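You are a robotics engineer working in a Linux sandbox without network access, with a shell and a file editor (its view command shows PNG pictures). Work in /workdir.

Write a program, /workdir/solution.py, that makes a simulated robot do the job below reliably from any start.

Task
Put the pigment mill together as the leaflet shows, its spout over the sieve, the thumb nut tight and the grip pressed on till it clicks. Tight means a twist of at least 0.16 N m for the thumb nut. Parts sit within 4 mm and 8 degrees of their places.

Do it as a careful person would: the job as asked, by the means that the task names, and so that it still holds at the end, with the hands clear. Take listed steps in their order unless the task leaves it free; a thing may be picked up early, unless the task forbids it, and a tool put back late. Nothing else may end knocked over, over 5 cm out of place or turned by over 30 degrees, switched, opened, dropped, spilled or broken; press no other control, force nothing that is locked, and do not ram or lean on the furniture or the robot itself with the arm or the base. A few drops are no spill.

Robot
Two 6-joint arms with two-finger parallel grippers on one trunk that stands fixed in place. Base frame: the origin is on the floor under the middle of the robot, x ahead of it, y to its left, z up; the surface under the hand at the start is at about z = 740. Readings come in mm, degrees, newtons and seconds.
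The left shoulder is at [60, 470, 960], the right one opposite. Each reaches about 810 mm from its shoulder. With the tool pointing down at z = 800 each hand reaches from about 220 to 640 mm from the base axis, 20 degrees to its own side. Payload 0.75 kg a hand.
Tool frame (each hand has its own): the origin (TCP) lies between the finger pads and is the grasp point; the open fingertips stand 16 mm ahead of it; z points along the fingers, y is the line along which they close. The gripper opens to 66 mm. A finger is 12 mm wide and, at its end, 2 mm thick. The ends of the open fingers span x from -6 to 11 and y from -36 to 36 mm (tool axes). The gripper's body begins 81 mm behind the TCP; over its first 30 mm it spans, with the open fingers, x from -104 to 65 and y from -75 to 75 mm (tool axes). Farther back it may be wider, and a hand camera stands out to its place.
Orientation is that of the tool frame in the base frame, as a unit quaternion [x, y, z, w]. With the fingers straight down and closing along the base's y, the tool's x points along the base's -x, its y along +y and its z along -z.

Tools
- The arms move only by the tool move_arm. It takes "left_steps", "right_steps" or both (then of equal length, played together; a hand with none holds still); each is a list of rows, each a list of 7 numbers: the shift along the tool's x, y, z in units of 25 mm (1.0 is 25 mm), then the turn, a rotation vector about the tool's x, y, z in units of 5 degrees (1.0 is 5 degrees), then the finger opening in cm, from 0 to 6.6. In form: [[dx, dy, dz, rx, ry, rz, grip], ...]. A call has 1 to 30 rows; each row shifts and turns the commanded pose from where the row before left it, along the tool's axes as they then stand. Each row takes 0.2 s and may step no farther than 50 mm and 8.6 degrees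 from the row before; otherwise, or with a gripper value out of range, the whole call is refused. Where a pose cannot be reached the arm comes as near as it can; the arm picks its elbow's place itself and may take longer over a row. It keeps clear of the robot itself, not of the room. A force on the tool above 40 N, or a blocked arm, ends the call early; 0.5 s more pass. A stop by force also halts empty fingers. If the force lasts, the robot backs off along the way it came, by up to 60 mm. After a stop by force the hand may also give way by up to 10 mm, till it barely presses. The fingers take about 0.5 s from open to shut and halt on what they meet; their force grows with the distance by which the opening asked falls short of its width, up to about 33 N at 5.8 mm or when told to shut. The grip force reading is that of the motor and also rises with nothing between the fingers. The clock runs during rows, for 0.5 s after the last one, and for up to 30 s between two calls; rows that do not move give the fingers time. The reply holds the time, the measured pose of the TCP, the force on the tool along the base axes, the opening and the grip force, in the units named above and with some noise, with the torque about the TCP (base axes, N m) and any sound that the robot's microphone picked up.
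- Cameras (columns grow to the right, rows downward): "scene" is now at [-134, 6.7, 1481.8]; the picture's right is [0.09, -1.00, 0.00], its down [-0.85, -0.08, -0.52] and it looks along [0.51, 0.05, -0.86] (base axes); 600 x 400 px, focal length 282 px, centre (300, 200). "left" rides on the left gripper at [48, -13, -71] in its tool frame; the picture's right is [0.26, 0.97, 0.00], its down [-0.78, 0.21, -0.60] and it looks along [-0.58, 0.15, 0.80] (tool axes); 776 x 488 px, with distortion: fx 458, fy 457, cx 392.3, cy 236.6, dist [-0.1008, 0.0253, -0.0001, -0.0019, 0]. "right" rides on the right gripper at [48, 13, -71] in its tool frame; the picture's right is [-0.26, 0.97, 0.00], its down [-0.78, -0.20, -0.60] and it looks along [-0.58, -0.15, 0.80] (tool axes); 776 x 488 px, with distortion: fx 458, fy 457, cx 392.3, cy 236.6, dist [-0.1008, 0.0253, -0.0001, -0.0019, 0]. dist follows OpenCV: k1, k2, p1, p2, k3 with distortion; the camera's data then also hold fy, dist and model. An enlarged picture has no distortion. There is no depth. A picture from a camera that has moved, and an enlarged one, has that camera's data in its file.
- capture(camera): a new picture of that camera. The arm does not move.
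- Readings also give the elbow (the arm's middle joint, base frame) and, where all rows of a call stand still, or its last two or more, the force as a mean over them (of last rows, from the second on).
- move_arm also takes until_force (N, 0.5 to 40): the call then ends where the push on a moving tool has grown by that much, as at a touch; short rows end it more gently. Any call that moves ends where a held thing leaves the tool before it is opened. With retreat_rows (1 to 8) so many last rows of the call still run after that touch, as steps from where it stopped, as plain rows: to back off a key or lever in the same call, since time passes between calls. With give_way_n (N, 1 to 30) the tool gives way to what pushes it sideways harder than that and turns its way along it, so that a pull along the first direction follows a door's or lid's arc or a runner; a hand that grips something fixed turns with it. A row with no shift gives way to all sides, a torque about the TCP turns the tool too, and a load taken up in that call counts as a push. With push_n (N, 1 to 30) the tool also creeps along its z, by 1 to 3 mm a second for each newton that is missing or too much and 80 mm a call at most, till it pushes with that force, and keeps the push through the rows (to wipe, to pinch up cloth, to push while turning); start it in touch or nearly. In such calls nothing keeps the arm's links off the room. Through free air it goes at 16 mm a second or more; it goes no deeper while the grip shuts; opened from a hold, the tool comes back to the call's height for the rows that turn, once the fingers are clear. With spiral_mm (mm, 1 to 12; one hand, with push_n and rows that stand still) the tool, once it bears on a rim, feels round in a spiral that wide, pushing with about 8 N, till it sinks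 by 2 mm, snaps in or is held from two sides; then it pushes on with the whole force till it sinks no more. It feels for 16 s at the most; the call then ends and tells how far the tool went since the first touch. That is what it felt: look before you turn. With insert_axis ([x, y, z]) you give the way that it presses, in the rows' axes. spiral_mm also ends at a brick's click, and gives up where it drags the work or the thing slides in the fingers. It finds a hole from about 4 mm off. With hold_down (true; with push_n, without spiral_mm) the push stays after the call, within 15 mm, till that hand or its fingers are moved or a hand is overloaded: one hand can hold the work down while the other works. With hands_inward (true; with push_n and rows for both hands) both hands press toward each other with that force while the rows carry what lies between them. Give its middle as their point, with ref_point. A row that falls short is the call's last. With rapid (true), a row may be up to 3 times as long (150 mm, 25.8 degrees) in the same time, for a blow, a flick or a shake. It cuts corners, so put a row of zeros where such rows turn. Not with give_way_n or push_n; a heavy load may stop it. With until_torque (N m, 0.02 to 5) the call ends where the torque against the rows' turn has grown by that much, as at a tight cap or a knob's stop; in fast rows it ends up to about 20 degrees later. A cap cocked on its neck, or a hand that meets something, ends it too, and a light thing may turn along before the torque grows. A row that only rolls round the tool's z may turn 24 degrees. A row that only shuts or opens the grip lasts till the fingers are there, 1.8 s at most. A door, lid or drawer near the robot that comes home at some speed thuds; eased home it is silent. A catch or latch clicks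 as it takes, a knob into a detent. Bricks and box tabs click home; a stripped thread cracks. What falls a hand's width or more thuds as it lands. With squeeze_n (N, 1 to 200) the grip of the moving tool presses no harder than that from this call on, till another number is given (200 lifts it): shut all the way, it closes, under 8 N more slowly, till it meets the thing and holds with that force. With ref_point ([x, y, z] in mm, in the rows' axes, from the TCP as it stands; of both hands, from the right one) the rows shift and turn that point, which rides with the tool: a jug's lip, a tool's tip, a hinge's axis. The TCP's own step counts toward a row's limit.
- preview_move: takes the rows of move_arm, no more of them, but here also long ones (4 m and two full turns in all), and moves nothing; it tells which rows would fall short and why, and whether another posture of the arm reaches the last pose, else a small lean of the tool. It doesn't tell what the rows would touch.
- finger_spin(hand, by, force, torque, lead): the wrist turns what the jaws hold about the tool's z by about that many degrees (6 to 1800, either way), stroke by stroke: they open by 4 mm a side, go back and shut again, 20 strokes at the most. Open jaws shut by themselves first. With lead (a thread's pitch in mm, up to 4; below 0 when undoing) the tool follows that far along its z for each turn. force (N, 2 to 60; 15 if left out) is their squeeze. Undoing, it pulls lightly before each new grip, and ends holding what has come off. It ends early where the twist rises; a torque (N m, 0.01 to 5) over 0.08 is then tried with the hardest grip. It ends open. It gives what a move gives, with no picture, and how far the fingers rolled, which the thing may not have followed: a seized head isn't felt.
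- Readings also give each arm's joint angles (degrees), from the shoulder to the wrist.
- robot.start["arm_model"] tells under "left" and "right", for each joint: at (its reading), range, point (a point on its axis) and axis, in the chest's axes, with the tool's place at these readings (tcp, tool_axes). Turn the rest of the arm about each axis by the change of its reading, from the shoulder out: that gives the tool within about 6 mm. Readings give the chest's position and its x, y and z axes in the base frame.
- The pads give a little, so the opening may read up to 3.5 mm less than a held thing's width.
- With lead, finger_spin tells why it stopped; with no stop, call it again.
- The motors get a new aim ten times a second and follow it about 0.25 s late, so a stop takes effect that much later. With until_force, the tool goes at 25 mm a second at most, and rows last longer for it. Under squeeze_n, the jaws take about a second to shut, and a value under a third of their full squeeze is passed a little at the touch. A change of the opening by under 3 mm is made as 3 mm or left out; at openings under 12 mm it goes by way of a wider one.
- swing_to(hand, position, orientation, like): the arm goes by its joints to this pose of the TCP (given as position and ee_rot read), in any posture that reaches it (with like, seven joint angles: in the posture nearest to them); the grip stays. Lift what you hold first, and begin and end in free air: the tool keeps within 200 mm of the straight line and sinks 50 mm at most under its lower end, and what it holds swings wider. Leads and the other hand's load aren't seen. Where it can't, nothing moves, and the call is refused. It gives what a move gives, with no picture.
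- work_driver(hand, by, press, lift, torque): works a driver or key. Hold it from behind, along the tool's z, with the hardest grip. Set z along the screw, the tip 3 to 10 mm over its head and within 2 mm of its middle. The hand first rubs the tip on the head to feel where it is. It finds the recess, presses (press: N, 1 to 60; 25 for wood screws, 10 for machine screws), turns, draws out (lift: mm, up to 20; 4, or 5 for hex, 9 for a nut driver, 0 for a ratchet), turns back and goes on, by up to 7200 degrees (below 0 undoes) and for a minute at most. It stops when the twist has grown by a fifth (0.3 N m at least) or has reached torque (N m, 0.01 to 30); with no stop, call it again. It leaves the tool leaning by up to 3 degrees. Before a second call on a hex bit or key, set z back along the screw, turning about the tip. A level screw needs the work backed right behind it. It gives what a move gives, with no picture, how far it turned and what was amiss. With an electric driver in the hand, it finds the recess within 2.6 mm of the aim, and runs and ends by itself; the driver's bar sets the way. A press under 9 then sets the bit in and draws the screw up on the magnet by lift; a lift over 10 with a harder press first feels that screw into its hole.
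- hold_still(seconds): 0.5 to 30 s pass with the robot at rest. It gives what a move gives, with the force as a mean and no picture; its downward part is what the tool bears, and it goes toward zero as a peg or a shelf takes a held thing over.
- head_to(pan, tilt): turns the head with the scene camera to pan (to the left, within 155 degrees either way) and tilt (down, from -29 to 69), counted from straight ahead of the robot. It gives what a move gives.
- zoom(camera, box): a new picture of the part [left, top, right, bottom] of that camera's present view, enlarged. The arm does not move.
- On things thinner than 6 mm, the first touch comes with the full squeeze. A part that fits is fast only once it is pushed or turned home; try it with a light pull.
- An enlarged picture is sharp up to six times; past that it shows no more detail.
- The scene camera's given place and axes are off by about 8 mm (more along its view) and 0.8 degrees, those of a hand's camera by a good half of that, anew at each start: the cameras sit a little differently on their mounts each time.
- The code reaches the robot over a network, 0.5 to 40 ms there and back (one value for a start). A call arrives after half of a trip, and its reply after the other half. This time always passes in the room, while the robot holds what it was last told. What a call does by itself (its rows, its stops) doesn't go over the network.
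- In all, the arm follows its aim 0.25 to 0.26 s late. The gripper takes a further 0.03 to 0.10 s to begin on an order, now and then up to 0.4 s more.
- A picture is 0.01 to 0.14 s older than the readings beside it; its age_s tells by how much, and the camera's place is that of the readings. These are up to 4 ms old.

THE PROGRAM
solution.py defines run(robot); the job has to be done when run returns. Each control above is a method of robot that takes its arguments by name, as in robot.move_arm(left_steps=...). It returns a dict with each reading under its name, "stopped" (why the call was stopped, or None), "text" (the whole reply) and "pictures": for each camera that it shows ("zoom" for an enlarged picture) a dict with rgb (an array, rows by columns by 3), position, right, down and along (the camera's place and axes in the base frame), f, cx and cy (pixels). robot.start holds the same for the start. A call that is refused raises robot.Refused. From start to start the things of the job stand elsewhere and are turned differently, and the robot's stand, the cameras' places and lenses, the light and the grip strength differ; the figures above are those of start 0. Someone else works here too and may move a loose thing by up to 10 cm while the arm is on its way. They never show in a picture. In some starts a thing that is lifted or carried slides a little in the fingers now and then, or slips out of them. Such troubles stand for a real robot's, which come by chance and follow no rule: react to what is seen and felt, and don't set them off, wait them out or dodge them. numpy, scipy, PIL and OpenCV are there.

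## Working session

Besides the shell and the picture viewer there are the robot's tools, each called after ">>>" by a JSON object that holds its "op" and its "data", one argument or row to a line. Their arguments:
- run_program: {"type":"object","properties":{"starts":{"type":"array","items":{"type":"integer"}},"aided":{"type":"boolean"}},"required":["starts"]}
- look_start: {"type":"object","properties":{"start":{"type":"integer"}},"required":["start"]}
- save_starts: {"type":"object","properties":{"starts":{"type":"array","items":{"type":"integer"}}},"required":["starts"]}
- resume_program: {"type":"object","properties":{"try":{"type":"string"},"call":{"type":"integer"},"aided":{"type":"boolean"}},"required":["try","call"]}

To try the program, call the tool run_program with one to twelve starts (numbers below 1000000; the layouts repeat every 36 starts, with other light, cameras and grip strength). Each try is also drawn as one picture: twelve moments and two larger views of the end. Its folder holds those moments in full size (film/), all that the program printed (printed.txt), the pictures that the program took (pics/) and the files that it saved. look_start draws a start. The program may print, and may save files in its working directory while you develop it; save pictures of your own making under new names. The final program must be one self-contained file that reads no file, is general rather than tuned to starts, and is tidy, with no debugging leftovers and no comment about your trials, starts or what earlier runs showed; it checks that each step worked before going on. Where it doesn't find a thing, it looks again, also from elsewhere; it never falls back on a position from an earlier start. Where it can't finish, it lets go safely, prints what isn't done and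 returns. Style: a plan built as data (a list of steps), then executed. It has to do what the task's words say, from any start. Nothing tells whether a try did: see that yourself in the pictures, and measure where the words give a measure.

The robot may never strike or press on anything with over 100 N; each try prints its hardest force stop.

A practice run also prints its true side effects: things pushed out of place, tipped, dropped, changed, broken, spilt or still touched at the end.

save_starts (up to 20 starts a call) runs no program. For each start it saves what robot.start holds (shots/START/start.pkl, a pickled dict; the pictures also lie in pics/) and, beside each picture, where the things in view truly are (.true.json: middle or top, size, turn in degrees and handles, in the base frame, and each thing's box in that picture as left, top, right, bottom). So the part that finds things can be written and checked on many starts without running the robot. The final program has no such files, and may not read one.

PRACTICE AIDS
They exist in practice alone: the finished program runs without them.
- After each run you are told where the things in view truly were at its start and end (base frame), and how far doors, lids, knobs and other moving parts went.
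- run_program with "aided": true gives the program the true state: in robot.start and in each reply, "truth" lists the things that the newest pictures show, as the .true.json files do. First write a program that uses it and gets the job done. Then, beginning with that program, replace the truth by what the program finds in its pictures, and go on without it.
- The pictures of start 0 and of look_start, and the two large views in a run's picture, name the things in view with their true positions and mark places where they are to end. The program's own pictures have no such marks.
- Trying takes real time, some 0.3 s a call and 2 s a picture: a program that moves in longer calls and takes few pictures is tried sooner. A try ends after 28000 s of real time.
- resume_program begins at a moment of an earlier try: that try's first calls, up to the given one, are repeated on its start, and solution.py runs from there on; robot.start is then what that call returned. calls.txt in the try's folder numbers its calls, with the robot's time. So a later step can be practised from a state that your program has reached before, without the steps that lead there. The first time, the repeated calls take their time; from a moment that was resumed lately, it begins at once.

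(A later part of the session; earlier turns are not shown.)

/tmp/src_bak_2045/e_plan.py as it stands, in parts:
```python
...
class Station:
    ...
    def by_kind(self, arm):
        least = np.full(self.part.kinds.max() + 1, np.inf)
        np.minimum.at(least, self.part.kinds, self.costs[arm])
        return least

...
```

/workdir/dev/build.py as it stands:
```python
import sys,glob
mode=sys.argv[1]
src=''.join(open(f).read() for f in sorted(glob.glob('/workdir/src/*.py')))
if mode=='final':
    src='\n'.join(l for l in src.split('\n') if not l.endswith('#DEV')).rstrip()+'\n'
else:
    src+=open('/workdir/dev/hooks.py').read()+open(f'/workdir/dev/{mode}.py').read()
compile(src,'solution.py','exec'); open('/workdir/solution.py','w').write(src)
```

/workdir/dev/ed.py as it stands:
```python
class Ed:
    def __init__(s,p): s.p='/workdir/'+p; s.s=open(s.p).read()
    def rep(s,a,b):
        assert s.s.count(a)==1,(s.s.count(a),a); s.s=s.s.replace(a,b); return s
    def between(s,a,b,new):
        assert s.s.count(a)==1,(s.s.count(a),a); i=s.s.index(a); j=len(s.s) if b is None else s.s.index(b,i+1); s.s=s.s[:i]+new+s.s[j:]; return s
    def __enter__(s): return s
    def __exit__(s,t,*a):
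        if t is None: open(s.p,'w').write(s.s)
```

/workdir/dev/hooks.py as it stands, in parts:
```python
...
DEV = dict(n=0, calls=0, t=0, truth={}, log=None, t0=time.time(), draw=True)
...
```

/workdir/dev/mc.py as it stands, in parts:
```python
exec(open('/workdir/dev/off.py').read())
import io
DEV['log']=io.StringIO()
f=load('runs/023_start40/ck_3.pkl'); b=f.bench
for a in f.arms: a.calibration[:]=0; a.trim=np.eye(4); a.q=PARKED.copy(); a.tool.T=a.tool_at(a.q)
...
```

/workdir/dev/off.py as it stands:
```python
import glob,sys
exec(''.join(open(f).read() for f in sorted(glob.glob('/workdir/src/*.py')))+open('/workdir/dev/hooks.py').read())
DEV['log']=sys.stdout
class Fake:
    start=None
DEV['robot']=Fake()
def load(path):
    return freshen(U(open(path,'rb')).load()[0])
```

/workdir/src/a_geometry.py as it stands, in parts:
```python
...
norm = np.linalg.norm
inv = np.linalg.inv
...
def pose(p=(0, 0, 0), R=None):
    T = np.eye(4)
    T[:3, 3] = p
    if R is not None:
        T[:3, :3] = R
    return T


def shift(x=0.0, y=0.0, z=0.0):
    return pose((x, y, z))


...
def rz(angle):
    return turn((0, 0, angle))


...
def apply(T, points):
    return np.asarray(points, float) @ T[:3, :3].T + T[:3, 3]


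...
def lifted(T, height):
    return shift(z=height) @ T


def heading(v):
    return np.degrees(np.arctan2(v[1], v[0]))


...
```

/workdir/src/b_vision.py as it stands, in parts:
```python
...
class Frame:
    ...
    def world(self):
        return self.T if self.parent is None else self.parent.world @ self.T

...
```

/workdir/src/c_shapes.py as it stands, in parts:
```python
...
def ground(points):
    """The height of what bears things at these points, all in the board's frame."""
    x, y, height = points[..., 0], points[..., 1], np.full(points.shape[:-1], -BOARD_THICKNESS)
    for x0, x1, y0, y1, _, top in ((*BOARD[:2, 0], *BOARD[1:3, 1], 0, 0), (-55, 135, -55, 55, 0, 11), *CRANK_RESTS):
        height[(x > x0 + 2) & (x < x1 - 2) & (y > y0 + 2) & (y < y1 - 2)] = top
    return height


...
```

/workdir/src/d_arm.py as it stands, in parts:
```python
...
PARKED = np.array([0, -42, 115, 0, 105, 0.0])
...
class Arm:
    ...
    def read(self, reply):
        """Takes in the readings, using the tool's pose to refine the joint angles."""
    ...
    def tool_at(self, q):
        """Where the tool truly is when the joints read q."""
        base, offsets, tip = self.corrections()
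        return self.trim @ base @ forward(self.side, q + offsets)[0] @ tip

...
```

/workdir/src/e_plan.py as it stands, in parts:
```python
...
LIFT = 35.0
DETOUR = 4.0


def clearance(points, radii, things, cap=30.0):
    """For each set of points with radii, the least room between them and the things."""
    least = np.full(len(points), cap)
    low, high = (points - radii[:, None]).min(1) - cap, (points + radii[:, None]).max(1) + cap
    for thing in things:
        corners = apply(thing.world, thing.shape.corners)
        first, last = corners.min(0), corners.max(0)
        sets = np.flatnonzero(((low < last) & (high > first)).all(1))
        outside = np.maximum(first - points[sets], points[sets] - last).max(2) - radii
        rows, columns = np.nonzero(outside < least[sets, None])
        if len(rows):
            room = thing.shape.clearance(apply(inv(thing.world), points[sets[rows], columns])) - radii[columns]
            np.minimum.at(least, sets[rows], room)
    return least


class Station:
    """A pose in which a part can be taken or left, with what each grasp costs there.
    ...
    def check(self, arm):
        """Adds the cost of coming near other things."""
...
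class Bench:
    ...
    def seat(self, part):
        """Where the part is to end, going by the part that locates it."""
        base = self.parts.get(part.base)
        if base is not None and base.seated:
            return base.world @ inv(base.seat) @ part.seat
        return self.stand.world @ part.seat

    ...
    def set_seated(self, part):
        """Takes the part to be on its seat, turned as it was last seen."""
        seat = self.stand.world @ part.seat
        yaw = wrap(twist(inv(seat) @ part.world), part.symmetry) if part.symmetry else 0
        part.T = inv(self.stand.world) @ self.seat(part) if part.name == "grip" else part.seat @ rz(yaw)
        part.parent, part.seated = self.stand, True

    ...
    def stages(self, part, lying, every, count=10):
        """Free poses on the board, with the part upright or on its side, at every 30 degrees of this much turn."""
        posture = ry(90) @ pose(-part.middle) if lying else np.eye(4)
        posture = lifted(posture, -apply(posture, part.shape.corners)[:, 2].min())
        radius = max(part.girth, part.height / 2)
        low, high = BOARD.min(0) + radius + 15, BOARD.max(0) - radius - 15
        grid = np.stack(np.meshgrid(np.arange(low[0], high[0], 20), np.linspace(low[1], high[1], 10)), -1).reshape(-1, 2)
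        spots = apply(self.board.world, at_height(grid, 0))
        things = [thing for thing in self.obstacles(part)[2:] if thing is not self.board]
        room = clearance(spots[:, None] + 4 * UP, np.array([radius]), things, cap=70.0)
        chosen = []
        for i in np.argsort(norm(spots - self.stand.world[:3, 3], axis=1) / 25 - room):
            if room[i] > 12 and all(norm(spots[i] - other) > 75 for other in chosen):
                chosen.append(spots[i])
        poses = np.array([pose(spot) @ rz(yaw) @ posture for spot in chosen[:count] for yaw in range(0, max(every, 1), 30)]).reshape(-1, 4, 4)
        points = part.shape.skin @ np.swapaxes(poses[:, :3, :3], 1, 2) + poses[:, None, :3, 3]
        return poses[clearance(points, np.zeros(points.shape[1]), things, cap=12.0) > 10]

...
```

```bash
cd /workdir && cat /tmp/a.txt
```

```text
pan bad 0 of 12 2legs 4 cost [4.3 6.7 7.1] t 12.5
bed stone bad 0 of 12 2legs 0 cost [2.6 3.8 4.8] t 4.0
  fail grip (574, 0) [ 503.84 -349.2   765.25] [-1.    0.01  0.09] here [np.float64(inf), np.float64(0.1)]
  fail grip (474, -50) [ 277.54 -336.57  753.14] [-0.12  0.99  0.09] here [np.float64(inf), np.float64(0.6)]
grip bad 2 of 12 2legs 2 cost [2.4 6.  8.1] t 2.6
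```

```bash
cd /workdir && cat > /tmp/cr.py <<'E'
exec(open('/workdir/dev/off.py').read())
import io
DEV['log']=io.StringIO()
f=load('runs/023_start40/ck_3.pkl'); b=f.bench
for a in f.arms: a.calibration[:]=0; a.trim=np.eye(4); a.q=PARKED.copy(); a.tool.T=a.tool_at(a.q)
order=list(f.parts); n='crank'
def drop(p,x,y,R):
    p.parent=None; p.T=pose((x,y,900))@R@pose(-p.middle)
    pts=apply(inv(b.board.world),apply(p.T,p.shape.skin)); g=ground(pts)
    p.T=lifted(p.T,-(pts[:,2]-g).min()); return np.ptp(g)
for sx,sy in ((574,0),(574,50),(524,0)):
    b.board.T=b.stand.T=shift(sx,sy+40,752)@rz(-90)
    for k,m in enumerate(order):
        q=f.parts[m]; q.found=q.seated=k<order.index(n)
        if q.seated: q.parent=None; q.T=b.stand.T@q.seat; b.set_seated(q)
    p=f.parts[n]; p.found=True; p.on_mill=False
    drop(p,sx+65,sy-270,rz(-90))
    here=Station(b,p,p.world,(35,),740,skews=(0,-7,7)); seat=Station(b,p,b.seat(p),(p.clear/2,p.clear+10),752)
    print(sx,sy,p.world[:3,3],b.seat(p)[:3,3])
    for nm,S in (('here',here),('seat',seat)):
      for a in f.arms:
        for ch in (0,1):
            if ch: S.check(a)
            ok=np.flatnonzero(np.isfinite(S.costs[a])); ok=ok[np.argsort(S.costs[a][ok])]
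            print(' ',nm,a.name,ch,[(int(round(np.degrees(np.arctan2(S.tools[i][1,2],-S.tools[i][2,2])))),int(round(np.degrees(np.arcsin(S.tools[i][0,2])))),int(np.sign(S.tools[i][1,0])),round(S.costs[a][i],1).item()) for i in ok[:9]])
E
python3 /tmp/cr.py
```

```text
574 0 [ 639. -270.  762.] [574.   40.  883.1]
  here left 0 []
  here left 1 []
  here right 0 [(30, 7, 1, 3.4), (30, 7, -1, 3.4), (22, 7, 1, 3.4), (23, 7, -1, 3.5), (38, 7, -1, 3.5), (37, 7, 1, 3.5), (15, 7, 1, 3.8), (15, 7, -1, 3.9), (45, 7, -1, 4.0)]
  here right 1 [(30, 7, 1, 3.4), (30, 7, -1, 3.4), (22, 7, 1, 3.4), (23, 7, -1, 3.5), (38, 7, -1, 3.5), (37, 7, 1, 3.5), (15, 7, 1, 3.8), (15, 7, -1, 3.9), (45, 7, -1, 4.0)]
  seat left 0 [(-68, 0, -1, 2.1), (-68, 0, 1, 2.1), (-60, 0, -1, 2.2), (-60, 0, 1, 2.3), (-75, 0, 1, 2.4), (-75, 0, -1, 2.5), (-52, 0, -1, 2.9), (-53, 0, 1, 3.0), (-83, 0, 1, 3.4)]
  seat left 1 [(-45, 0, -1, 5.1)]
  seat right 0 []
  seat right 1 []
574 50 [ 639. -220.  762.] [574.   90.  883.1]
  here left 0 []
  here left 1 []
  here right 0 [(38, 7, -1, 4.4), (37, 7, 1, 4.4), (30, 7, 1, 4.5), (30, 7, -1, 4.5), (45, 7, -1, 4.8), (45, 7, 1, 4.9), (22, 7, 1, 5.1), (23, 7, -1, 5.2), (53, 7, -1, 5.8)]
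  here right 1 [(38, 7, -1, 4.4), (37, 7, 1, 4.4), (30, 7, 1, 4.5), (30, 7, -1, 4.5), (45, 7, -1, 4.8), (45, 7, 1, 4.9), (22, 7, 1, 5.1), (23, 7, -1, 5.2), (15, 7, 1, 6.6)]
  seat left 0 [(-60, 0, -1, 1.4), (-60, 0, 1, 1.4), (-52, 0, -1, 1.5), (-68, 0, -1, 1.5), (-53, 0, 1, 1.5), (-68, 0, 1, 1.5), (-75, 0, -1, 1.7), (-75, 0, 1, 1.7), (-45, 0, -1, 1.9)]
  seat left 1 [(-45, 0, -1, 2.0), (-37, 0, -1, 3.1)]
  seat right 0 []
  seat right 1 []
524 0 [ 589. -270.  762.] [524.   40.  883.1]
  here left 0 []
  here left 1 []
  here right 0 [(22, 0, 1, 0.2), (23, 0, -1, 0.2), (15, 0, 1, 0.2), (15, 0, -1, 0.3), (30, 0, 1, 0.3), (30, 0, -1, 0.3), (7, 0, 1, 0.4), (37, 0, 1, 0.4), (38, 0, -1, 0.4)]
  here right 1 [(22, 0, 1, 0.2), (23, 0, -1, 0.2), (15, 0, 1, 0.2), (15, 0, -1, 0.3), (30, 0, 1, 0.3), (30, 0, -1, 0.3), (7, 0, 1, 0.4), (37, 0, 1, 0.4), (38, 0, -1, 0.4)]
  seat left 0 [(-52, 0, -1, 0.9), (-53, 0, 1, 0.9), (-45, 0, -1, 0.9), (-45, 0, 1, 1.0), (-60, 0, -1, 1.1), (-60, 0, 1, 1.1), (-37, 0, -1, 1.3), (-68, 0, -1, 1.3), (-68, 0, 1, 1.3)]
  seat left 1 [(-45, 0, -1, 1.1), (-37, 0, -1, 1.5), (-30, 0, -1, 2.6), (-30, 0, 1, 3.7)]
  seat right 0 [(68, 0, 1, 1.9), (68, 0, -1, 1.9), (75, 0, -1, 2.1), (75, 0, 1, 2.1), (60, 0, 1, 2.1), (60, 0, -1, 2.1), (83, 0, -1, 2.8), (52, 0, 1, 2.8), (82, 0, 1, 2.9)]
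  seat right 1 [(68, 0, 1, 2.0), (60, 0, 1, 2.2), (68, 0, -1, 2.4), (75, 0, 1, 2.6), (60, 0, -1, 2.6), (52, 0, 1, 3.0), (53, 0, -1, 3.5), (75, 0, -1, 3.7), (82, 0, 1, 4.1)]
```

```bash
cd /workdir && python3 - <<'E'
s=open('/tmp/cr.py').read()
s=s[:s.index("    for nm,S in")]+'''    st=b.stages(p,False,360); print(len(st)); print(np.unique(st[:,:3,3].round(),axis=0,return_counts=True))
    L,R=f.arms; here.check(R); seat.check(L)
    for T in st:
        S=Station(b,p,T,(35,),752)
        a=(here.by_kind[R]+S.by_kind[R]).min(); c=(seat.by_kind[L]+S.by_kind[L]).min()
        if np.isfinite(a+c):
            S.check(L);S.check(R)
            print(T[:3,3],round(heading(T[:3,0])),round(a,1),round(c,1),(here.by_kind[R]+S.by_kind[R]).min().round(1),(seat.by_kind[L]+S.by_kind[L]).min().round(1))
    break
'''
open('/tmp/cr2.py','w').write(s)
E
python3 /tmp/cr2.py
```

```text
574 0 [ 639. -270.  762.] [574.   40.  883.1]
120
(array([[ 428., -209.,  752.],
       [ 428.,  211.,  752.],
       [ 428.,  291.,  752.],
       [ 505., -209.,  752.],
       [ 505.,  211.,  752.],
       [ 505.,  291.,  752.],
       [ 583.,  211.,  752.],
       [ 583.,  291.,  752.],
       [ 660.,  211.,  752.],
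       [ 660.,  291.,  752.]]), array([12, 12, 12, 12, 12, 12, 12, 12, 12, 12]))
```

```bash
cd /workdir && python3 - <<'E'
import sys; sys.path.insert(0,'dev')
from ed import Ed
with Ed('src/e_plan.py') as e:
    e.rep("things, cap=70.0)","things, cap=30.0)")
    e.rep("np.argsort(norm(spots - self.stand.world[:3, 3], axis=1) / 25 - room)","np.argsort(norm(spots[:, :2] - BETWEEN_HANDS, axis=1) / 10 - room)")
    e.rep("DETOUR = 4.0\n","DETOUR = 4.0\nBETWEEN_HANDS = (350.0, 0.0)\n")
E
python3 /tmp/cr2.py; timeout 250 python3 dev/mc.py 0 14 far crank
```

```text
574 0 [ 639. -270.  762.] [574.   40.  883.1]
105
(array([[ 428., -249.,  752.],
       [ 428., -169.,  752.],
       [ 428.,  -89.,  752.],
       [ 428.,   -9.,  752.],
       [ 428.,   71.,  752.],
       [ 428.,  151.,  752.],
       [ 428.,  231.,  752.],
       [ 505., -169.,  752.],
       [ 505.,  171.,  752.],
       [ 583.,  171.,  752.]]), array([12, 11, 11, 11, 10, 11, 12,  9,  9,  9]))
[427.98  -8.98 752.  ] 0 11.9 5.7 11.9 inf
[427.98  -8.98 752.  ] -120 3.6 8.4 3.8 inf
[427.98  -8.98 752.  ] -90 3.6 5.7 3.7 7.3
[427.98  -8.98 752.  ] -30 12.0 6.4 12.0 6.8
[427.98  71.02 752.  ] -120 3.8 5.7 4.2 7.3
[427.98  71.02 752.  ] -90 4.5 5.7 4.7 7.3
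[427.98 -88.98 752.  ] -90 3.6 6.6 3.7 8.3
[427.98 -88.98 752.  ] -30 4.1 5.9 4.2 6.4
[427.98 151.02 752.  ] -120 9.6 5.7 10.1 7.3
  fail crank (574, 150) [ 639. -120.  780.] [0. 0. 1.] here [np.float64(inf), np.float64(inf)]
  fail crank (574, -50) [ 639. -320.  780.] [0. 0. 1.] here [np.float64(inf), np.float64(3.6)]
  fail crank (574, -50) [ 639. -320.  780.] [0. 0. 1.] here [np.float64(inf), np.float64(3.6)]
crank bad 3 of 14 2legs 8 cost [ 8.6  9.5 10.6] t 0.6
```

```bash
cd /workdir && export OMP_NUM_THREADS=1 OPENBLAS_NUM_THREADS=1 && (timeout 500 python3 dev/mc.py 0 60 up grip > /tmp/a.txt 2>&1 &) ; timeout 500 python3 dev/mc.py 1 25 up cup sieve pan runner collar nut; cat /tmp/a.txt
```

```text
cup bad 0 of 25 2legs 0 cost [0.7 2.  2.6] t 3.0
sieve bad 0 of 25 2legs 0 cost [0.6 0.9 1.7] t 3.0
pan bad 0 of 25 2legs 9 cost [3.8 6.3 7.6] t 12.2
grip bad 0 of 60 2legs 30 cost [1.9 3.6 6.5] t 3.5
```

```bash
cd /workdir && python3 dev/build.py e1 && python3 -c "import ast;ast.parse(open('solution.py').read())" && cat dev/e1.py
```

```text
def body(robot):
    execute(Fitter(robot), PLAN)
```

>>> {"op": "run_program", "data": {
  "starts": [37,42,41,44],
  "aided": true
}}

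```text
start 37: the program ran to its end; ended at 1206 s after 735 calls; force stops 0; side effects: none; picture: runs/024_start37/film.png
truly, at the start (base frame, mm): china cup middle [513.0, -335.0, 769.0], turned 41.0 degrees; brass sieve middle [421.0, -208.0, 762.0], turned -89.0 degrees; copper pan middle [619.0, 307.0, 763.0], turned -90.0 degrees; grey bed stone middle [511.0, 328.0, 768.0], turned 132.0 degrees; red runner stone middle [463.0, 174.0, 769.0], turned 55.0 degrees; crank arm middle [639.0, -253.0, 780.0], turned -90.0 degrees; brass collar middle [712.0, 279.0, 747.0], turned 80.0 degrees; thumb nut middle [493.0, -151.0, 760.0], turned 60.0 degrees; wooden grip middle [413.0, -266.0, 765.0], turned 8.0 degrees; mill work board middle [544.0, 5.0, 751.0], turned -90.0 degrees; mill stand middle [574.0, 0.0, 835.0], turned -90.0 degrees
truly, at the end (base frame, mm): china cup middle [574.0, -46.0, 781.0], turned 132.0 degrees; brass sieve middle [575.0, -46.0, 801.0], turned 45.0 degrees; copper pan middle [574.0, 28.0, 833.0], turned -91.0 degrees; grey bed stone middle [573.0, 41.0, 843.0], turned 0.0 degrees; red runner stone middle [574.0, 42.0, 876.0], turned 2.0 degrees; crank arm middle [573.0, 59.0, 901.0], turned -88.0 degrees; brass collar middle [573.0, 42.0, 902.0], turned 14.0 degrees; thumb nut middle [573.0, 41.0, 917.0], turned -159.0 degrees; wooden grip middle [572.0, 120.0, 920.0], turned -151.0 degrees
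The mill is put together.

start 42: the program ran to its end; ended at 1067 s after 733 calls; force stops 0; side effects: none; picture: runs/024_start42/film.png
truly, at the start (base frame, mm): china cup middle [368.0, -339.0, 769.0], turned -113.0 degrees; brass sieve middle [656.0, -280.0, 758.0], turned -112.0 degrees; copper pan middle [624.0, 375.0, 763.0], turned -102.0 degrees; grey bed stone middle [452.0, 467.0, 765.0], turned 73.0 degrees; red runner stone middle [455.0, 297.0, 769.0], turned 110.0 degrees; crank arm middle [589.0, -203.0, 780.0], turned -90.0 degrees; brass collar middle [594.0, 232.0, 759.0], turned 7.0 degrees; thumb nut middle [439.0, -217.0, 760.0], turned 134.0 degrees; wooden grip middle [379.0, -30.0, 765.0], turned 21.0 degrees; mill stand middle [524.0, 50.0, 835.0], turned -90.0 degrees; mill work board middle [494.0, 55.0, 751.0], turned -90.0 degrees
truly, at the end (base frame, mm): china cup middle [525.0, 3.0, 781.0], turned 83.0 degrees; brass sieve middle [526.0, 3.0, 801.0], turned -99.0 degrees; copper pan middle [525.0, 77.0, 833.0], turned -90.0 degrees; grey bed stone middle [525.0, 89.0, 843.0], turned -90.0 degrees; red runner stone middle [525.0, 89.0, 876.0], turned -180.0 degrees; crank arm middle [526.0, 105.0, 901.0], turned -89.0 degrees; brass collar middle [525.0, 90.0, 902.0], turned -6.0 degrees; thumb nut middle [524.0, 90.0, 917.0], turned -85.0 degrees; wooden grip middle [525.0, 167.0, 920.0], turned 43.0 degrees
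The mill is put together.

start 41: the program ran to its end; ended at 1237 s after 718 calls; force stops 0; side effects: none; picture: runs/024_start41/film.png
truly, at the start (base frame, mm): china cup middle [413.0, -71.0, 769.0], turned -5.0 degrees; brass sieve middle [477.0, -271.0, 762.0], turned 96.0 degrees; copper pan middle [664.0, 351.0, 763.0], turned 161.0 degrees; grey bed stone middle [483.0, 335.0, 768.0], turned 46.0 degrees; red runner stone middle [610.0, 471.0, 765.0], turned 97.0 degrees; crank arm middle [639.0, -203.0, 780.0], turned -90.0 degrees; brass collar middle [489.0, 198.0, 759.0], turned -1.0 degrees; thumb nut middle [455.0, -140.0, 760.0], turned -43.0 degrees; wooden grip middle [494.0, -418.0, 753.0], turned 83.0 degrees; mill stand middle [574.0, 50.0, 835.0], turned -90.0 degrees; mill work board middle [544.0, 55.0, 751.0], turned -90.0 degrees
truly, at the end (base frame, mm): china cup middle [576.0, 1.0, 781.0], turned -77.0 degrees; brass sieve middle [576.0, 1.0, 801.0], turned 137.0 degrees; copper pan middle [575.0, 76.0, 833.0], turned -90.0 degrees; grey bed stone middle [575.0, 88.0, 843.0], turned 90.0 degrees; red runner stone middle [575.0, 88.0, 876.0], turned 0.0 degrees; crank arm middle [575.0, 106.0, 901.0], turned -90.0 degrees; brass collar middle [574.0, 89.0, 902.0], turned -72.0 degrees; thumb nut middle [575.0, 89.0, 917.0], turned 162.0 degrees; wooden grip middle [575.0, 167.0, 920.0], turned 170.0 degrees
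The mill is put together.

start 44: the program ran to its end; ended at 1148 s after 720 calls; force stops 0; side effects: none; picture: runs/024_start44/film.png
truly, at the start (base frame, mm): china cup middle [359.0, -384.0, 769.0], turned -47.0 degrees; brass sieve middle [436.0, -581.0, 762.0], turned 6.0 degrees; copper pan middle [621.0, 144.0, 760.0], turned 43.0 degrees; grey bed stone middle [445.0, 147.0, 768.0], turned 4.0 degrees; red runner stone middle [387.0, 67.0, 769.0], turned -177.0 degrees; crank arm middle [539.0, -453.0, 780.0], turned -90.0 degrees; brass collar middle [522.0, -34.0, 759.0], turned 149.0 degrees; thumb nut middle [316.0, -584.0, 760.0], turned 72.0 degrees; wooden grip middle [562.0, -240.0, 765.0], turned 129.0 degrees; mill stand middle [474.0, -200.0, 835.0], turned -90.0 degrees; mill work board middle [444.0, -195.0, 751.0], turned -90.0 degrees; mill leaflet middle [739.0, -257.0, 873.0], turned -96.0 degrees
truly, at the end (base frame, mm): china cup middle [475.0, -247.0, 781.0], turned 178.0 degrees; brass sieve middle [475.0, -247.0, 801.0], turned 71.0 degrees; copper pan middle [475.0, -172.0, 833.0], turned -90.0 degrees; grey bed stone middle [475.0, -158.0, 843.0], turned 89.0 degrees; red runner stone middle [475.0, -159.0, 876.0], turned 179.0 degrees; crank arm middle [475.0, -143.0, 901.0], turned -91.0 degrees; brass collar middle [475.0, -159.0, 902.0], turned 149.0 degrees; thumb nut middle [475.0, -159.0, 917.0], turned 30.0 degrees; wooden grip middle [476.0, -81.0, 920.0], turned 122.0 degrees; blue work t-shirt middle [482.0, 352.0, 783.0], its own corners (two of the hem, then the upper outer ends) [[576.0, 361.0, 743.0], [471.0, 334.0, 742.0], [562.0, 482.0, 752.0], [551.0, 293.0, 741.0]],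 the middle of its top edge [372.0, 384.0, 744.0], 12% lying open
The mill is put together.
```

```bash
cd /workdir; for s in 37 42 41 44; do echo == $s; grep "TROUBLE\|SEATED\|REPLY\|route\|push\|stirred\|slid\|strokes" runs/024_start$s/log.txt | cut -c1-230; done
```

```text
== 37
[25 14s 21] slid [-0.4   0.02 -0.   -0.   -0.   -0.01]
[25 14s 21] slid [ 0.43  0.01 -0.    0.    0.    0.16]
[75 114s 160] route cup 1.03 [(np.float64(1.03), 'right')] [array([ 512.48, -344.4 ,  751.54]), array([574.77, -57.36, 763.8 ])]
[100 170s 229]   stirred [ 0.88  1.12  2.23  0.33 -0.28 -0.05]
[108 175s 241] SEATED cup [-0.6   0.48 -0.21  0.2   0.52  0.  ] true [87.  0. 29.] yaw -138 tilt 0 | mine [87.88 -0.45 28.39] yaw 179.8 tilt 0.6
[121 191s 259] route sieve 0.96 [(np.float64(0.96), 'right')] [array([ 420.89, -216.8 ,  751.49]), array([575.01, -57.3 , 790.5 ])]
[152 245s 332] SEATED sieve [ 1.43 -0.08 -0.04  0.6   0.35  0.  ] true [88.  1. 49.] yaw 135 tilt 0 | mine [88.49  1.49 48.5 ] yaw -134.9 tilt 0.7
[165 261s 349] route pan 5.13 [(np.float64(5.13), 'left')] [array([621.29, 311.08, 751.29]), array([574.88,  30.99, 822.1 ])]
[195 308s 433]   stirred [ 0.31  0.36  1.09  0.02 -0.08 -0.17]
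[205 317s 457] SEATED pan [ 0.45 -0.47 -0.09  0.15 -0.05 -0.68] true [13.  0. 81.] yaw -1 tilt 0 | mine [13.37  0.28 81.45] yaw -0.7 tilt 0.2
[218 333s 474] slid [ 0.43  0.37 -0.   -0.   -0.    0.06]
[218 333s 478] route bed stone 3.62 [(np.float64(3.62), 'left')] [array([514.08, 319.75, 751.5 ]), array([575.07,  30.97, 827.7 ])]
[249 386s 567]   stirred [ 0.45  0.87  0.67 -0.17 -0.39  0.18]
[258 394s 590] SEATED bed stone [-0.03 -0.23  0.03  0.04 -0.39 -0.38] true [ 0.  0. 91.] yaw -1 tilt 0 | mine [ 0.25 -0.14 91.38] yaw -0.4 tilt 0.4
[270 408s 610] route runner stone 1.61 [(np.float64(1.61), 'left')] [array([464.42, 165.54, 751.55]), array([575.23,  30.94, 859.  ])]
[301 460s 694] SEATED runner stone [0.85 0.16 0.26 0.32 0.03 0.47] true [  0.   1. 124.] yaw 1 tilt 0 | mine [ -0.06   0.86 124.19] yaw 0.5 tilt 0.3
[313 473s 710] route crank 14.23 [(np.float64(3.96), 'right'), (np.float64(6.27), 'left')] [array([ 638.58, -279.3 ,  761.74]), array([427.63, -77.45, 752.01]), array([575.28,  30.92, 883.1 ])]
[328 502s 749] route crank 5.96 [(np.float64(5.96), 'left')] [array([428.45, -77.76, 752.01]), array([575.28,  30.92, 883.1 ])]
[372 572s 858] SEATED crank [ 0.33 -0.16  0.01  0.05 -0.1   1.24] true [-17.   0. 149.] yaw 2 tilt 0 | mine [-16.25  -0.06 149.13] yaw 1.2 tilt 0.1
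[384 586s 872] route collar 4.19 [(np.float64(4.19), 'left')] [array([713.28, 269.62, 739.87]), array([575.28,  30.97, 895.09])]
[409 639s 936]   stirred [-0.63 -0.16  2.8  -0.16 -0.01 -0.05]
[420 650s 966] SEATED collar [-0.03  0.26  0.12 -0.7  -0.03 -0.  ] true [ -1.   1. 150.] yaw 104 tilt 0 | mine [ -0.35  -0.03 150.2 ] yaw 30.0 tilt 0.7
[432 666s 980] slid [-0.17  0.26 -0.    0.   -0.   -0.  ]
[432 666s 983] route thumb nut 6.09 [(np.float64(0.4), 'right'), (np.float64(1.69), 'left')] [array([ 492.13, -159.81,  752.2 ]), array([425.25,   5.23, 752.  ]), array([575.26,  30.82, 908.99])]
[448 696s 1018] route thumb nut 1.69 [(np.float64(1.69), 'left')] [array([426.76,   6.9 , 752.  ]), array([575.26,  30.82, 908.99])]
[481 752s 1111] strokes left 80.0 [ 0.    0.71 -0.71]
[651 1079s 1701] REPLY move_arm stopped in row 19 (left hand): the torque grew by the amount asked; the commanded pose is now the measured one ['stopped in row 19 (left hand): the torque grew by the amount asked; the commanded pos
[660 1088s 1715] REPLY move_arm stopped in row 7 (left hand): the torque grew by the amount asked; the commanded pose is now the measured one ['stopped in row 7 (left hand): the torque grew by the amount asked; the commanded pose 
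[679 1106s 1737] route grip 6.01 [(np.float64(0.19), 'right'), (np.float64(1.81), 'left')] [array([ 436.22, -266.29,  762.41]), array([455.9 , -96.27, 765.62]), array([572.36, 111.65, 894.67])]
[694 1132s 1765] route grip 1.85 [(np.float64(1.85), 'left')] [array([456.11, -96.8 , 765.62]), array([572.36, 111.65, 894.67])]
[723 1186s 1832] REPLY move_arm None ['heard: snap']
[723 1186s 1832] push 6 [2.4, -2.5, 12.5] [-0.05  0.44 -1.44  0.2  -0.22 -0.32] True
[731 1192s 1844] SEATED grip [-2.35  1.39  0.56  0.2  -0.05  0.  ] true [-79.  -1. 168.] yaw -61 tilt 0 | mine [-79.9   -2.37 168.66] yaw -177.1 tilt 0.2
== 42
[39 14s 28] slid [-0.44  0.02  0.    0.   -0.    0.04]
[96 121s 171] route cup 1.05 [(np.float64(1.05), 'right')] [array([ 374.89, -341.  ,  751.21]), array([532.55,  -0.19, 763.8 ])]
[119 168s 233]   stirred [ 0.56  0.89  2.15  0.24 -0.15 -0.06]
[127 174s 245] SEATED cup [ 0.12  0.52 -0.16  0.31  0.2   0.  ] true [88.  0. 29.] yaw 172 tilt 0 | mine [87.87  0.17 28.44] yaw -74.4 tilt 0.4
[148 192s 267] route sieve 1.24 [(np.float64(1.24), 'right')] [array([ 659.3 , -283.28,  748.1 ]), array([532.71,  -0.15, 790.5 ])]
[167 234s 322]   stirred [ 0.53  1.83  4.22  0.44 -0.45  0.37]
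[169 240s 331]   stirred [-0.56  0.65  0.79 -0.04 -0.04  0.16]
[172 246s 348]   stirred [ 0.58  1.09  2.54  0.37 -0.38  0.06]
[180 252s 364] SEATED sieve [ 1.54  0.96 -0.14  0.04 -0.05  0.  ] true [87.  2. 49.] yaw -9 tilt 0 | mine [87.35  1.54 48.41] yaw 104.7 tilt 0.1
[200 268s 386] route pan 3.2 [(np.float64(3.2), 'left')] [array([637.64, 385.44, 751.47]), array([532.58,  88.16, 822.1 ])]
[235 317s 652] SEATED pan [ 0.53  0.58 -0.27  0.17 -0.17  0.26] true [12.  1. 81.] yaw 1 tilt 0 | mine [12.33  0.55 81.26] yaw 0.3 tilt 0.2
[254 330s 673] route bed stone 2.29 [(np.float64(2.29), 'left')] [array([463.61, 461.13, 749.07]), array([532.89,  88.08, 827.7 ])]
[292 386s 772] SEATED bed stone [ 0.28 -0.38  0.    0.17 -0.1   0.26] true [ 0.  1. 91.] yaw 1 tilt 0 | mine [ 0.43  0.26 91.35] yaw 0.3 tilt 0.2
[311 400s 788] slid [ 0.32  0.01 -0.    0.    0.   -0.24]
[311 400s 792] route runner stone 0.77 [(np.float64(0.77), 'left')] [array([464.35, 295.64, 751.58]), array([532.96,  88.13, 858.99])]
[343 449s 863] SEATED runner stone [ 0.64 -0.52 -0.03 -0.23  0.02  0.02] true [  0.   1. 124.] yaw 1 tilt 0 | mine [  0.45   0.65 123.89] yaw 0.0 tilt 0.2
[362 463s 880] route crank 7.34 [(np.float64(0.77), 'right'), (np.float64(2.57), 'left')] [array([ 596.39, -222.47,  761.92]), array([386.06,  39.63, 751.95]), array([532.99,  88.16, 883.09])]
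[377 495s 914] route crank 3.42 [(np.float64(3.42), 'left')] [array([386.64,  41.72, 751.95]), array([532.99,  88.16, 883.09])]
[410 551s 994]   stirred [ 0.5   0.54  0.66 -0.05  0.02 -0.14]
[420 560s 1022] SEATED crank [ 1.21 -1.13  0.12  0.2   0.01  0.44] true [-15.   1. 149.] yaw 1 tilt 0 | mine [-15.24   1.08 149.27] yaw 0.4 tilt 0.2
[440 576s 1040] slid [ 0.64  0.45 -0.   -0.   -0.    0.03]
[440 576s 1042] route collar 0.9 [(np.float64(0.9), 'left')] [array([603.23, 229.94, 751.98]), array([532.98,  88.21, 895.09])]
[468 616s 1106] SEATED collar [ 0.35 -0.25 -0.03 -0.36  0.19 -0.  ] true [  0.   1. 150.] yaw 84 tilt 0 | mine [  0.21   0.37 150.04] yaw 74.6 tilt 0.4
[487 630s 1125] route thumb nut 5.06 [(np.float64(0.39), 'right'), (np.float64(0.67), 'left')] [array([ 445.4 , -218.64,  752.06]), array([383.36,  42.26, 751.93]), array([532.97,  88.03, 908.99])]
[502 658s 1157] route thumb nut 0.67 [(np.float64(0.67), 'left')] [array([384.71,  43.48, 751.93]), array([532.97,  88.03, 908.99])]
[533 710s 1237] strokes left 140.0 [-0.28  0.48 -0.83]
[636 937s 1634] REPLY move_arm stopped in row 28 (left hand): the torque grew by the amount asked; the commanded pose is now the measured one ['stopped in row 28 (left hand): the torque grew by the amount asked; the commanded pose
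[645 946s 1648] REPLY move_arm stopped in row 3 (left hand): the torque grew by the amount asked; the commanded pose is now the measured one ['stopped in row 3 (left hand): the torque grew by the amount asked; the commanded pose i
[671 963s 1671] route grip 4.37 [(np.float64(4.37), 'left')] [array([411.66, -27.94, 762.43]), array([533.86, 165.  , 895.07])]
[698 1009s 1735] push 6 [3.2, -0.9, 7.7] [ 0.13  0.07 -0.27 -0.4   0.3   0.1 ] False
[699 1010s 1738] push 9 [3.1, -0.6, 6.1] [-0.09  0.16 -0.28 -0.31  0.34  0.09] False
[700 1011s 1740] push 12 [-0.5, 0.2, 7.3] [-0.43  0.29 -0.26  0.    0.14 -0.13] False
[701 1012s 1743] push 15 [6.3, -1.0, 10.4] [-0.45  0.24 -0.29  0.07 -0.08 -0.2 ] False
[702 1013s 1746] push 18 [4.0, -1.1, 14.0] [-0.48  0.29 -0.39  0.05  0.15 -0.09] False
[710 1019s 1758] SEATED grip [-0.8  -0.55  1.62 -0.08 -0.4  -0.  ] true [-77.   1. 169.] yaw 133 tilt 0 | mine [-78.08  -0.97 169.72] yaw 70.7 tilt 0.4
[722 1048s 1780] push 8 [3.6, -2.3, 13.9] [ 0.59 -0.69 -0.6  -0.19 -0.3  -0.07] False
[723 1049s 1782] push 12 [-3.5, 2.2, 13.0] [ 0.83 -0.62 -0.9  -0.16 -0.28 -0.06] False
[724 1050s 1785] push 16 [0.3, 0.9, 14.0] [ 0.82 -0.62 -1.03 -0.14 -0.19  0.13] False
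[725 1051s 1787] REPLY move_arm None ['heard: snap']
[725 1051s 1787] push 20 [-1.7, 2.2, 14.6] [-0.53  0.41 -1.36 -0.06  0.26  0.19] True
== 41
[25 13s 19] slid [-0.66 -0.    0.   -0.   -0.01 -0.03]
[25 13s 19] slid [ 0.28  0.   -0.    0.    0.    0.16]
[75 119s 164] route cup 3.15 [(np.float64(3.15), 'right')] [array([418.68, -69.79, 751.24]), array([579.53,   3.63, 763.8 ])]
[98 172s 228]   stirred [ 0.54 -0.08  2.21  0.09 -0.35  0.17]
[107 179s 243] SEATED cup [ 0.18  0.65 -0.2   0.4   0.04  0.  ] true [88.  0. 29.] yaw 13 tilt 0 | mine [87.77  0.2  28.4 ] yaw 15.6 tilt 0.4
[121 197s 261] route sieve 1.96 [(np.float64(1.96), 'right')] [array([ 482.69, -269.67,  751.72]), array([579.68,   3.63, 790.5 ])]
[151 246s 328] SEATED sieve [ 1.3  -0.46  0.14  0.03 -0.17 -0.  ] true [89.  1. 49.] yaw -133 tilt 0 | mine [88.77  1.26 48.69] yaw 135.6 tilt 0.2
[164 264s 349] route pan 9.03 [(np.float64(2.15), 'left'), (np.float64(2.89), 'left')] [array([681.03, 349.67, 751.24]), array([611.6 , 329.54, 751.98]), array([579.01,  91.91, 822.1 ])]
[178 294s 390] route pan 2.89 [(np.float64(2.89), 'left')] [array([612.96, 328.51, 751.98]), array([579.01,  91.91, 822.1 ])]
[210 353s 493]   stirred [ 0.02  0.27 -1.32  0.23  0.13 -0.15]
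[219 361s 514] SEATED pan [ 0.56 -0.26 -0.23  0.07  0.1   0.07] true [13.  1. 81.] yaw 0 tilt 0 | mine [13.16  0.6  81.33] yaw 0.1 tilt 0.1
[232 378s 542] route bed stone 2.67 [(np.float64(2.67), 'left')] [array([460.65, 413.51, 751.65]), array([579.29,  91.88, 827.7 ])]
[272 441s 644] SEATED bed stone [ 0.54 -0.38 -0.03  0.19 -0.22 -0.4 ] true [ 1.  1. 91.] yaw 0 tilt 0 | mine [ 0.43  0.48 91.32] yaw -0.4 tilt 0.3
[284 455s 658] slid [ 0.18  0.22 -0.   -0.   -0.   -0.18]
[284 455s 660] route runner stone 1.06 [(np.float64(1.06), 'left')] [array([614.03, 468.9 , 748.22]), array([579.4 ,  91.92, 858.99])]
[307 498s 731]   stirred [-0.66  0.36 -0.39 -0.04  0.01 -0.16]
[309 503s 743]   stirred [ 0.13  0.3   0.29 -0.02 -0.02 -0.07]
[320 516s 775] SEATED runner stone [ 0.48 -0.32  0.13 -0.03 -0.21 -0.72] true [  1.   1. 124.] yaw 0 tilt 0 | mine [  0.31   0.41 124.06] yaw -0.7 tilt 0.2
[333 533s 790] slid [-0.04  0.35 -0.   -0.   -0.   -0.04]
[333 533s 790] route crank 14.02 [(np.float64(6.08), 'right'), (np.float64(3.94), 'left')] [array([ 645.14, -218.27,  761.59]), array([432.32,   2.53, 751.93]), array([579.53,  91.86, 883.09])]
[348 562s 825] route crank 3.94 [(np.float64(3.94), 'left')] [array([432.72,   3.98, 751.93]), array([579.53,  91.86, 883.09])]
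[385 620s 911] SEATED crank [ 0.14  0.07  0.07  0.06 -0.22 -0.66] true [-16.   1. 149.] yaw 0 tilt 0 | mine [-16.47   0.26 149.19] yaw -0.7 tilt 0.2
[397 635s 924] slid [ 0.5   0.54 -0.   -0.   -0.    0.17]
[397 635s 928] route collar 1.24 [(np.float64(1.24), 'left')] [array([493.48, 199.68, 751.86]), array([579.51,  91.91, 895.09])]
[421 690s 997]   stirred [ 0.26  0.03  0.84 -0.11 -0.18  0.1 ]
[431 700s 1021] SEATED collar [ 0.21 -0.52  0.05 -0.54  0.13 -0.  ] true [  1.   1. 150.] yaw 17 tilt 0 | mine [  0.46   0.23 150.13] yaw 14.6 tilt 0.6
[443 715s 1035] slid [ 0.21  0.39 -0.   -0.   -0.    0.03]
[443 715s 1038] route thumb nut 5.28 [(np.float64(0.05), 'right'), (np.float64(1.23), 'left')] [array([ 459.88, -138.37,  751.93]), array([429.88, -74.82, 751.93]), array([579.61,  91.69, 908.99])]
[458 742s 1073] route thumb nut 1.23 [(np.float64(1.23), 'left')] [array([430.45, -73.69, 751.93]), array([579.61,  91.69, 908.99])]
[489 795s 1159] strokes left 115.0 [-0.24  0.66 -0.71]
[609 1060s 1616] REPLY move_arm stopped in row 9 (left hand): the torque grew by the amount asked; the commanded pose is now the measured one ['stopped in row 9 (left hand): the torque grew by the amount asked; the commanded pose 
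[618 1070s 1631] REPLY move_arm stopped in row 3 (left hand): the torque grew by the amount asked; the commanded pose is now the measured one ['stopped in row 3 (left hand): the torque grew by the amount asked; the commanded pose 
[637 1088s 1652] slid [ 0.38 -0.38  0.   -0.   -0.   -0.  ]
[637 1088s 1652] slid [-0.1  0.3 -0.  -0.   0.  -0. ]
[637 1088s 1654] route grip 5.9 [(np.float64(0.64), 'right'), (np.float64(1.25), 'left')] [array([ 524.51, -418.14,  750.89]), array([439.08, -29.47, 765.51]), array([580.09, 169.72, 894.88])]
[652 1119s 1690] route grip 1.29 [(np.float64(1.29), 'left')] [array([439.89, -29.05, 765.51]), array([580.09, 169.72, 894.88])]
[681 1174s 1764] push 6 [4.4, -0.1, 11.6] [ 0.5   0.02 -0.31 -0.44  0.06  0.37] False
[682 1175s 1766] push 9 [-3.7, 1.8, 10.0] [ 0.12  0.11 -0.31 -0.31  0.1   0.1 ] False
[683 1176s 1768] push 12 [7.0, -2.0, 9.1] [-0.04  0.33 -0.2  -0.26  0.04  0.24] False
[684 1178s 1770] push 15 [0.5, 0.6, 17.9] [ 0.09  0.32 -0.51 -0.19  0.26  0.33] False
[685 1179s 1772] push 18 [-1.8, 1.8, 18.4] [ 0.22  0.42 -0.6  -0.23  0.29  0.42] False
[693 1184s 1785] SEATED grip [-0.28  0.21  1.7  -0.06 -0.2  -0.  ] true [-78.   0. 169.] yaw -100 tilt 0 | mine [-78.84  -0.37 169.8 ] yaw 110.4 tilt 0.2
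[707 1217s 1812] push 8 [-4.4, 3.7, 11.9] [ 0.84  0.9  -0.71  0.1  -0.21  0.29] False
[708 1218s 1815] push 12 [-4.0, 1.6, 13.3] [ 0.7   0.45 -0.83  0.06 -0.17  0.15] False
[709 1220s 1817] push 16 [-1.6, -0.2, 14.3] [-0.08  1.11 -1.    0.19 -0.02  0.08] False
[710 1221s 1819] REPLY move_arm None ['heard: snap']
[710 1221s 1819] push 20 [-1.5, 1.9, 24.7] [ 0.29  0.43 -1.91  0.08 -0.04 -0.06] True
== 44
[39 13s 26] slid [-0.08 -0.01 -0.    0.   -0.    0.3 ]
[96 119s 170] route cup 0.13 [(np.float64(0.13), 'right')] [array([ 362.3 , -387.35,  751.32]), array([ 477.41, -251.11,  763.8 ])]
[122 162s 231] SEATED cup [-0.09  0.13  0.1   0.11 -0.12  0.  ] true [88.  0. 29.] yaw -92 tilt 0 | mine [88.2  -0.12 28.69] yaw -45.1 tilt 0.2
[141 176s 255] route sieve 0.0 [(np.float64(0.0), 'right')] [array([ 439.48, -584.58,  751.56]), array([ 477.47, -251.1 ,  790.5 ])]
[161 222s 308]   stirred [ 0.31 -0.81  0.18 -0.03  0.04 -0.07]
[170 229s 326] SEATED sieve [ 0.22 -0.12  0.03  0.17 -0.14  0.  ] true [88.  0. 49.] yaw 161 tilt 0 | mine [88.45  0.19 48.58] yaw 150.2 tilt 0.2
[190 245s 345] route pan 9.96 [(np.float64(3.07), 'left'), (np.float64(2.89), 'right')] [array([614.25, 132.7 , 749.03]), array([437.63, -25.27, 751.99]), array([ 476.83, -162.8 ,  822.1 ])]
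[205 276s 389] route pan 2.89 [(np.float64(2.89), 'right')] [array([438.23, -27.02, 751.99]), array([ 476.83, -162.8 ,  822.1 ])]
[245 346s 501] SEATED pan [ 0.39  0.16 -0.15  0.04 -0.03 -0.32] true [13.  1. 81.] yaw 0 tilt 0 | mine [12.73  0.31 81.41] yaw -0.3 tilt 0.1
[266 364s 521] slid [ 0.35 -0.1  -0.    0.   -0.   -0.2 ]
[266 364s 550] route bed stone 8.96 [(np.float64(2.58), 'left'), (np.float64(2.38), 'right')] [array([448.18, 144.82, 751.87]), array([435.03, -21.9 , 751.98]), array([ 477.17, -162.82,  827.7 ])]
[283 425s 753] route bed stone 2.39 [(np.float64(2.39), 'right')] [array([436.42, -23.51, 751.98]), array([ 477.17, -162.82,  827.7 ])]
[317 479s 831] SEATED bed stone [ 0.38  0.38  0.   -0.25 -0.4   0.01] true [-1.  1. 91.] yaw 0 tilt 0 | mine [-0.45  0.28 91.35] yaw 0.0 tilt 0.5
[336 493s 847] slid [ 0.13 -0.29 -0.    0.   -0.   -0.13]
[336 493s 851] route runner stone 0.78 [(np.float64(0.78), 'right')] [array([389.48,  64.38, 751.92]), array([ 477.37, -162.83,  859.  ])]
[367 544s 921] SEATED runner stone [-0.17 -0.08  0.14 -0.16  0.08 -0.49] true [  0.   0. 124.] yaw 0 tilt 0 | mine [  0.03  -0.15 124.07] yaw -0.5 tilt 0.2
[386 556s 935] slid [ 0.34  0.02 -0.   -0.    0.   -0.17]
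[386 556s 935] route crank 0.06 [(np.float64(0.06), 'right')] [array([ 542.94, -473.49,  761.6 ]), array([ 477.46, -162.65,  883.09])]
[415 603s 1011] SEATED crank [-0.42 -0.2   0.13  0.24 -0.56 -0.56] true [-16.   0. 149.] yaw -1 tilt 0 | mine [-16.15  -0.44 149.3 ] yaw -0.6 tilt 0.6
[435 619s 1028] slid [ 0.5   0.05  0.   -0.    0.   -0.23]
[435 619s 1035] route collar 6.88 [(np.float64(2.83), 'left'), (np.float64(0.05), 'right')] [array([525.15, -36.66, 751.53]), array([355.17,  -9.92, 752.  ]), array([ 477.48, -162.61,  895.09])]
[451 654s 1080] route collar 0.05 [(np.float64(0.05), 'right')] [array([354.71, -12.33, 752.  ]), array([ 477.48, -162.61,  895.09])]
[486 720s 1167] SEATED collar [-0.13  0.46  0.06 -0.39  0.4  -0.  ] true [ -1.   1. 150.] yaw -121 tilt 0 | mine [ -0.51  -0.08 150.13] yaw 89.8 tilt 0.6
[505 734s 1183] slid [ 0.53 -0.17 -0.   -0.    0.   -0.2 ]
[505 734s 1184] route thumb nut 0.2 [(np.float64(0.2), 'right')] [array([ 318.37, -587.11,  751.9 ]), array([ 477.47, -162.67,  908.99])]
[535 784s 1276] strokes right 210.0 [-0.08  0.18 -0.98]
[623 1014s 1678] REPLY move_arm stopped in row 13 (right hand): the torque grew by the amount asked; the commanded pose is now the measured one ['stopped in row 13 (right hand): the torque grew by the amount asked; the commanded p
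[632 1025s 1696] REPLY move_arm stopped in row 12 (right hand): the torque grew by the amount asked; the commanded pose is now the measured one ['stopped in row 12 (right hand): the torque grew by the amount asked; the commanded p
[659 1045s 1716] slid [ 0.26 -0.13 -0.   -0.    0.   -0.17]
[659 1045s 1718] route grip 4.24 [(np.float64(4.24), 'right')] [array([ 553.47, -220.28,  762.3 ]), array([477.84, -83.88, 895.19])]
[686 1090s 1792] push 6 [-0.2, 0.9, 9.2] [ 0.02  0.13 -0.33 -0.38 -0.35  0.11] False
[687 1092s 1795] push 9 [2.5, 6.6, 5.0] [-0.03 -0.11 -0.22 -0.55 -0.14  0.19] False
[688 1093s 1798] push 12 [-0.8, 0.4, 7.1] [-0.01 -0.28 -0.33 -0.46 -0.05  0.09] False
[689 1094s 1801] push 15 [0.5, 2.7, 9.6] [ 0.03 -0.27 -0.43  0.06 -0.07 -0.09] False
[690 1095s 1804] push 18 [-1.8, -1.1, 13.4] [ 0.01 -0.32 -0.52 -0.37  0.1   0.05] False
[698 1101s 1819] SEATED grip [ 1.49 -0.83  1.39 -0.6  -0.17 -0.  ] true [-78.   1. 169.] yaw -147 tilt 0 | mine [-78.04   1.42 169.48] yaw 148.7 tilt 0.6
[711 1130s 1844] push 8 [-0.2, 0.8, 13.2] [ 0.2  -0.27 -0.31  0.02 -0.05 -0.15] False
[712 1132s 1847] REPLY move_arm None ['heard: snap']
[712 1132s 1847] push 12 [-6.7, -6.0, 13.6] [-0.23 -0.44 -1.38 -0.13  0.15 -0.01] True
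```

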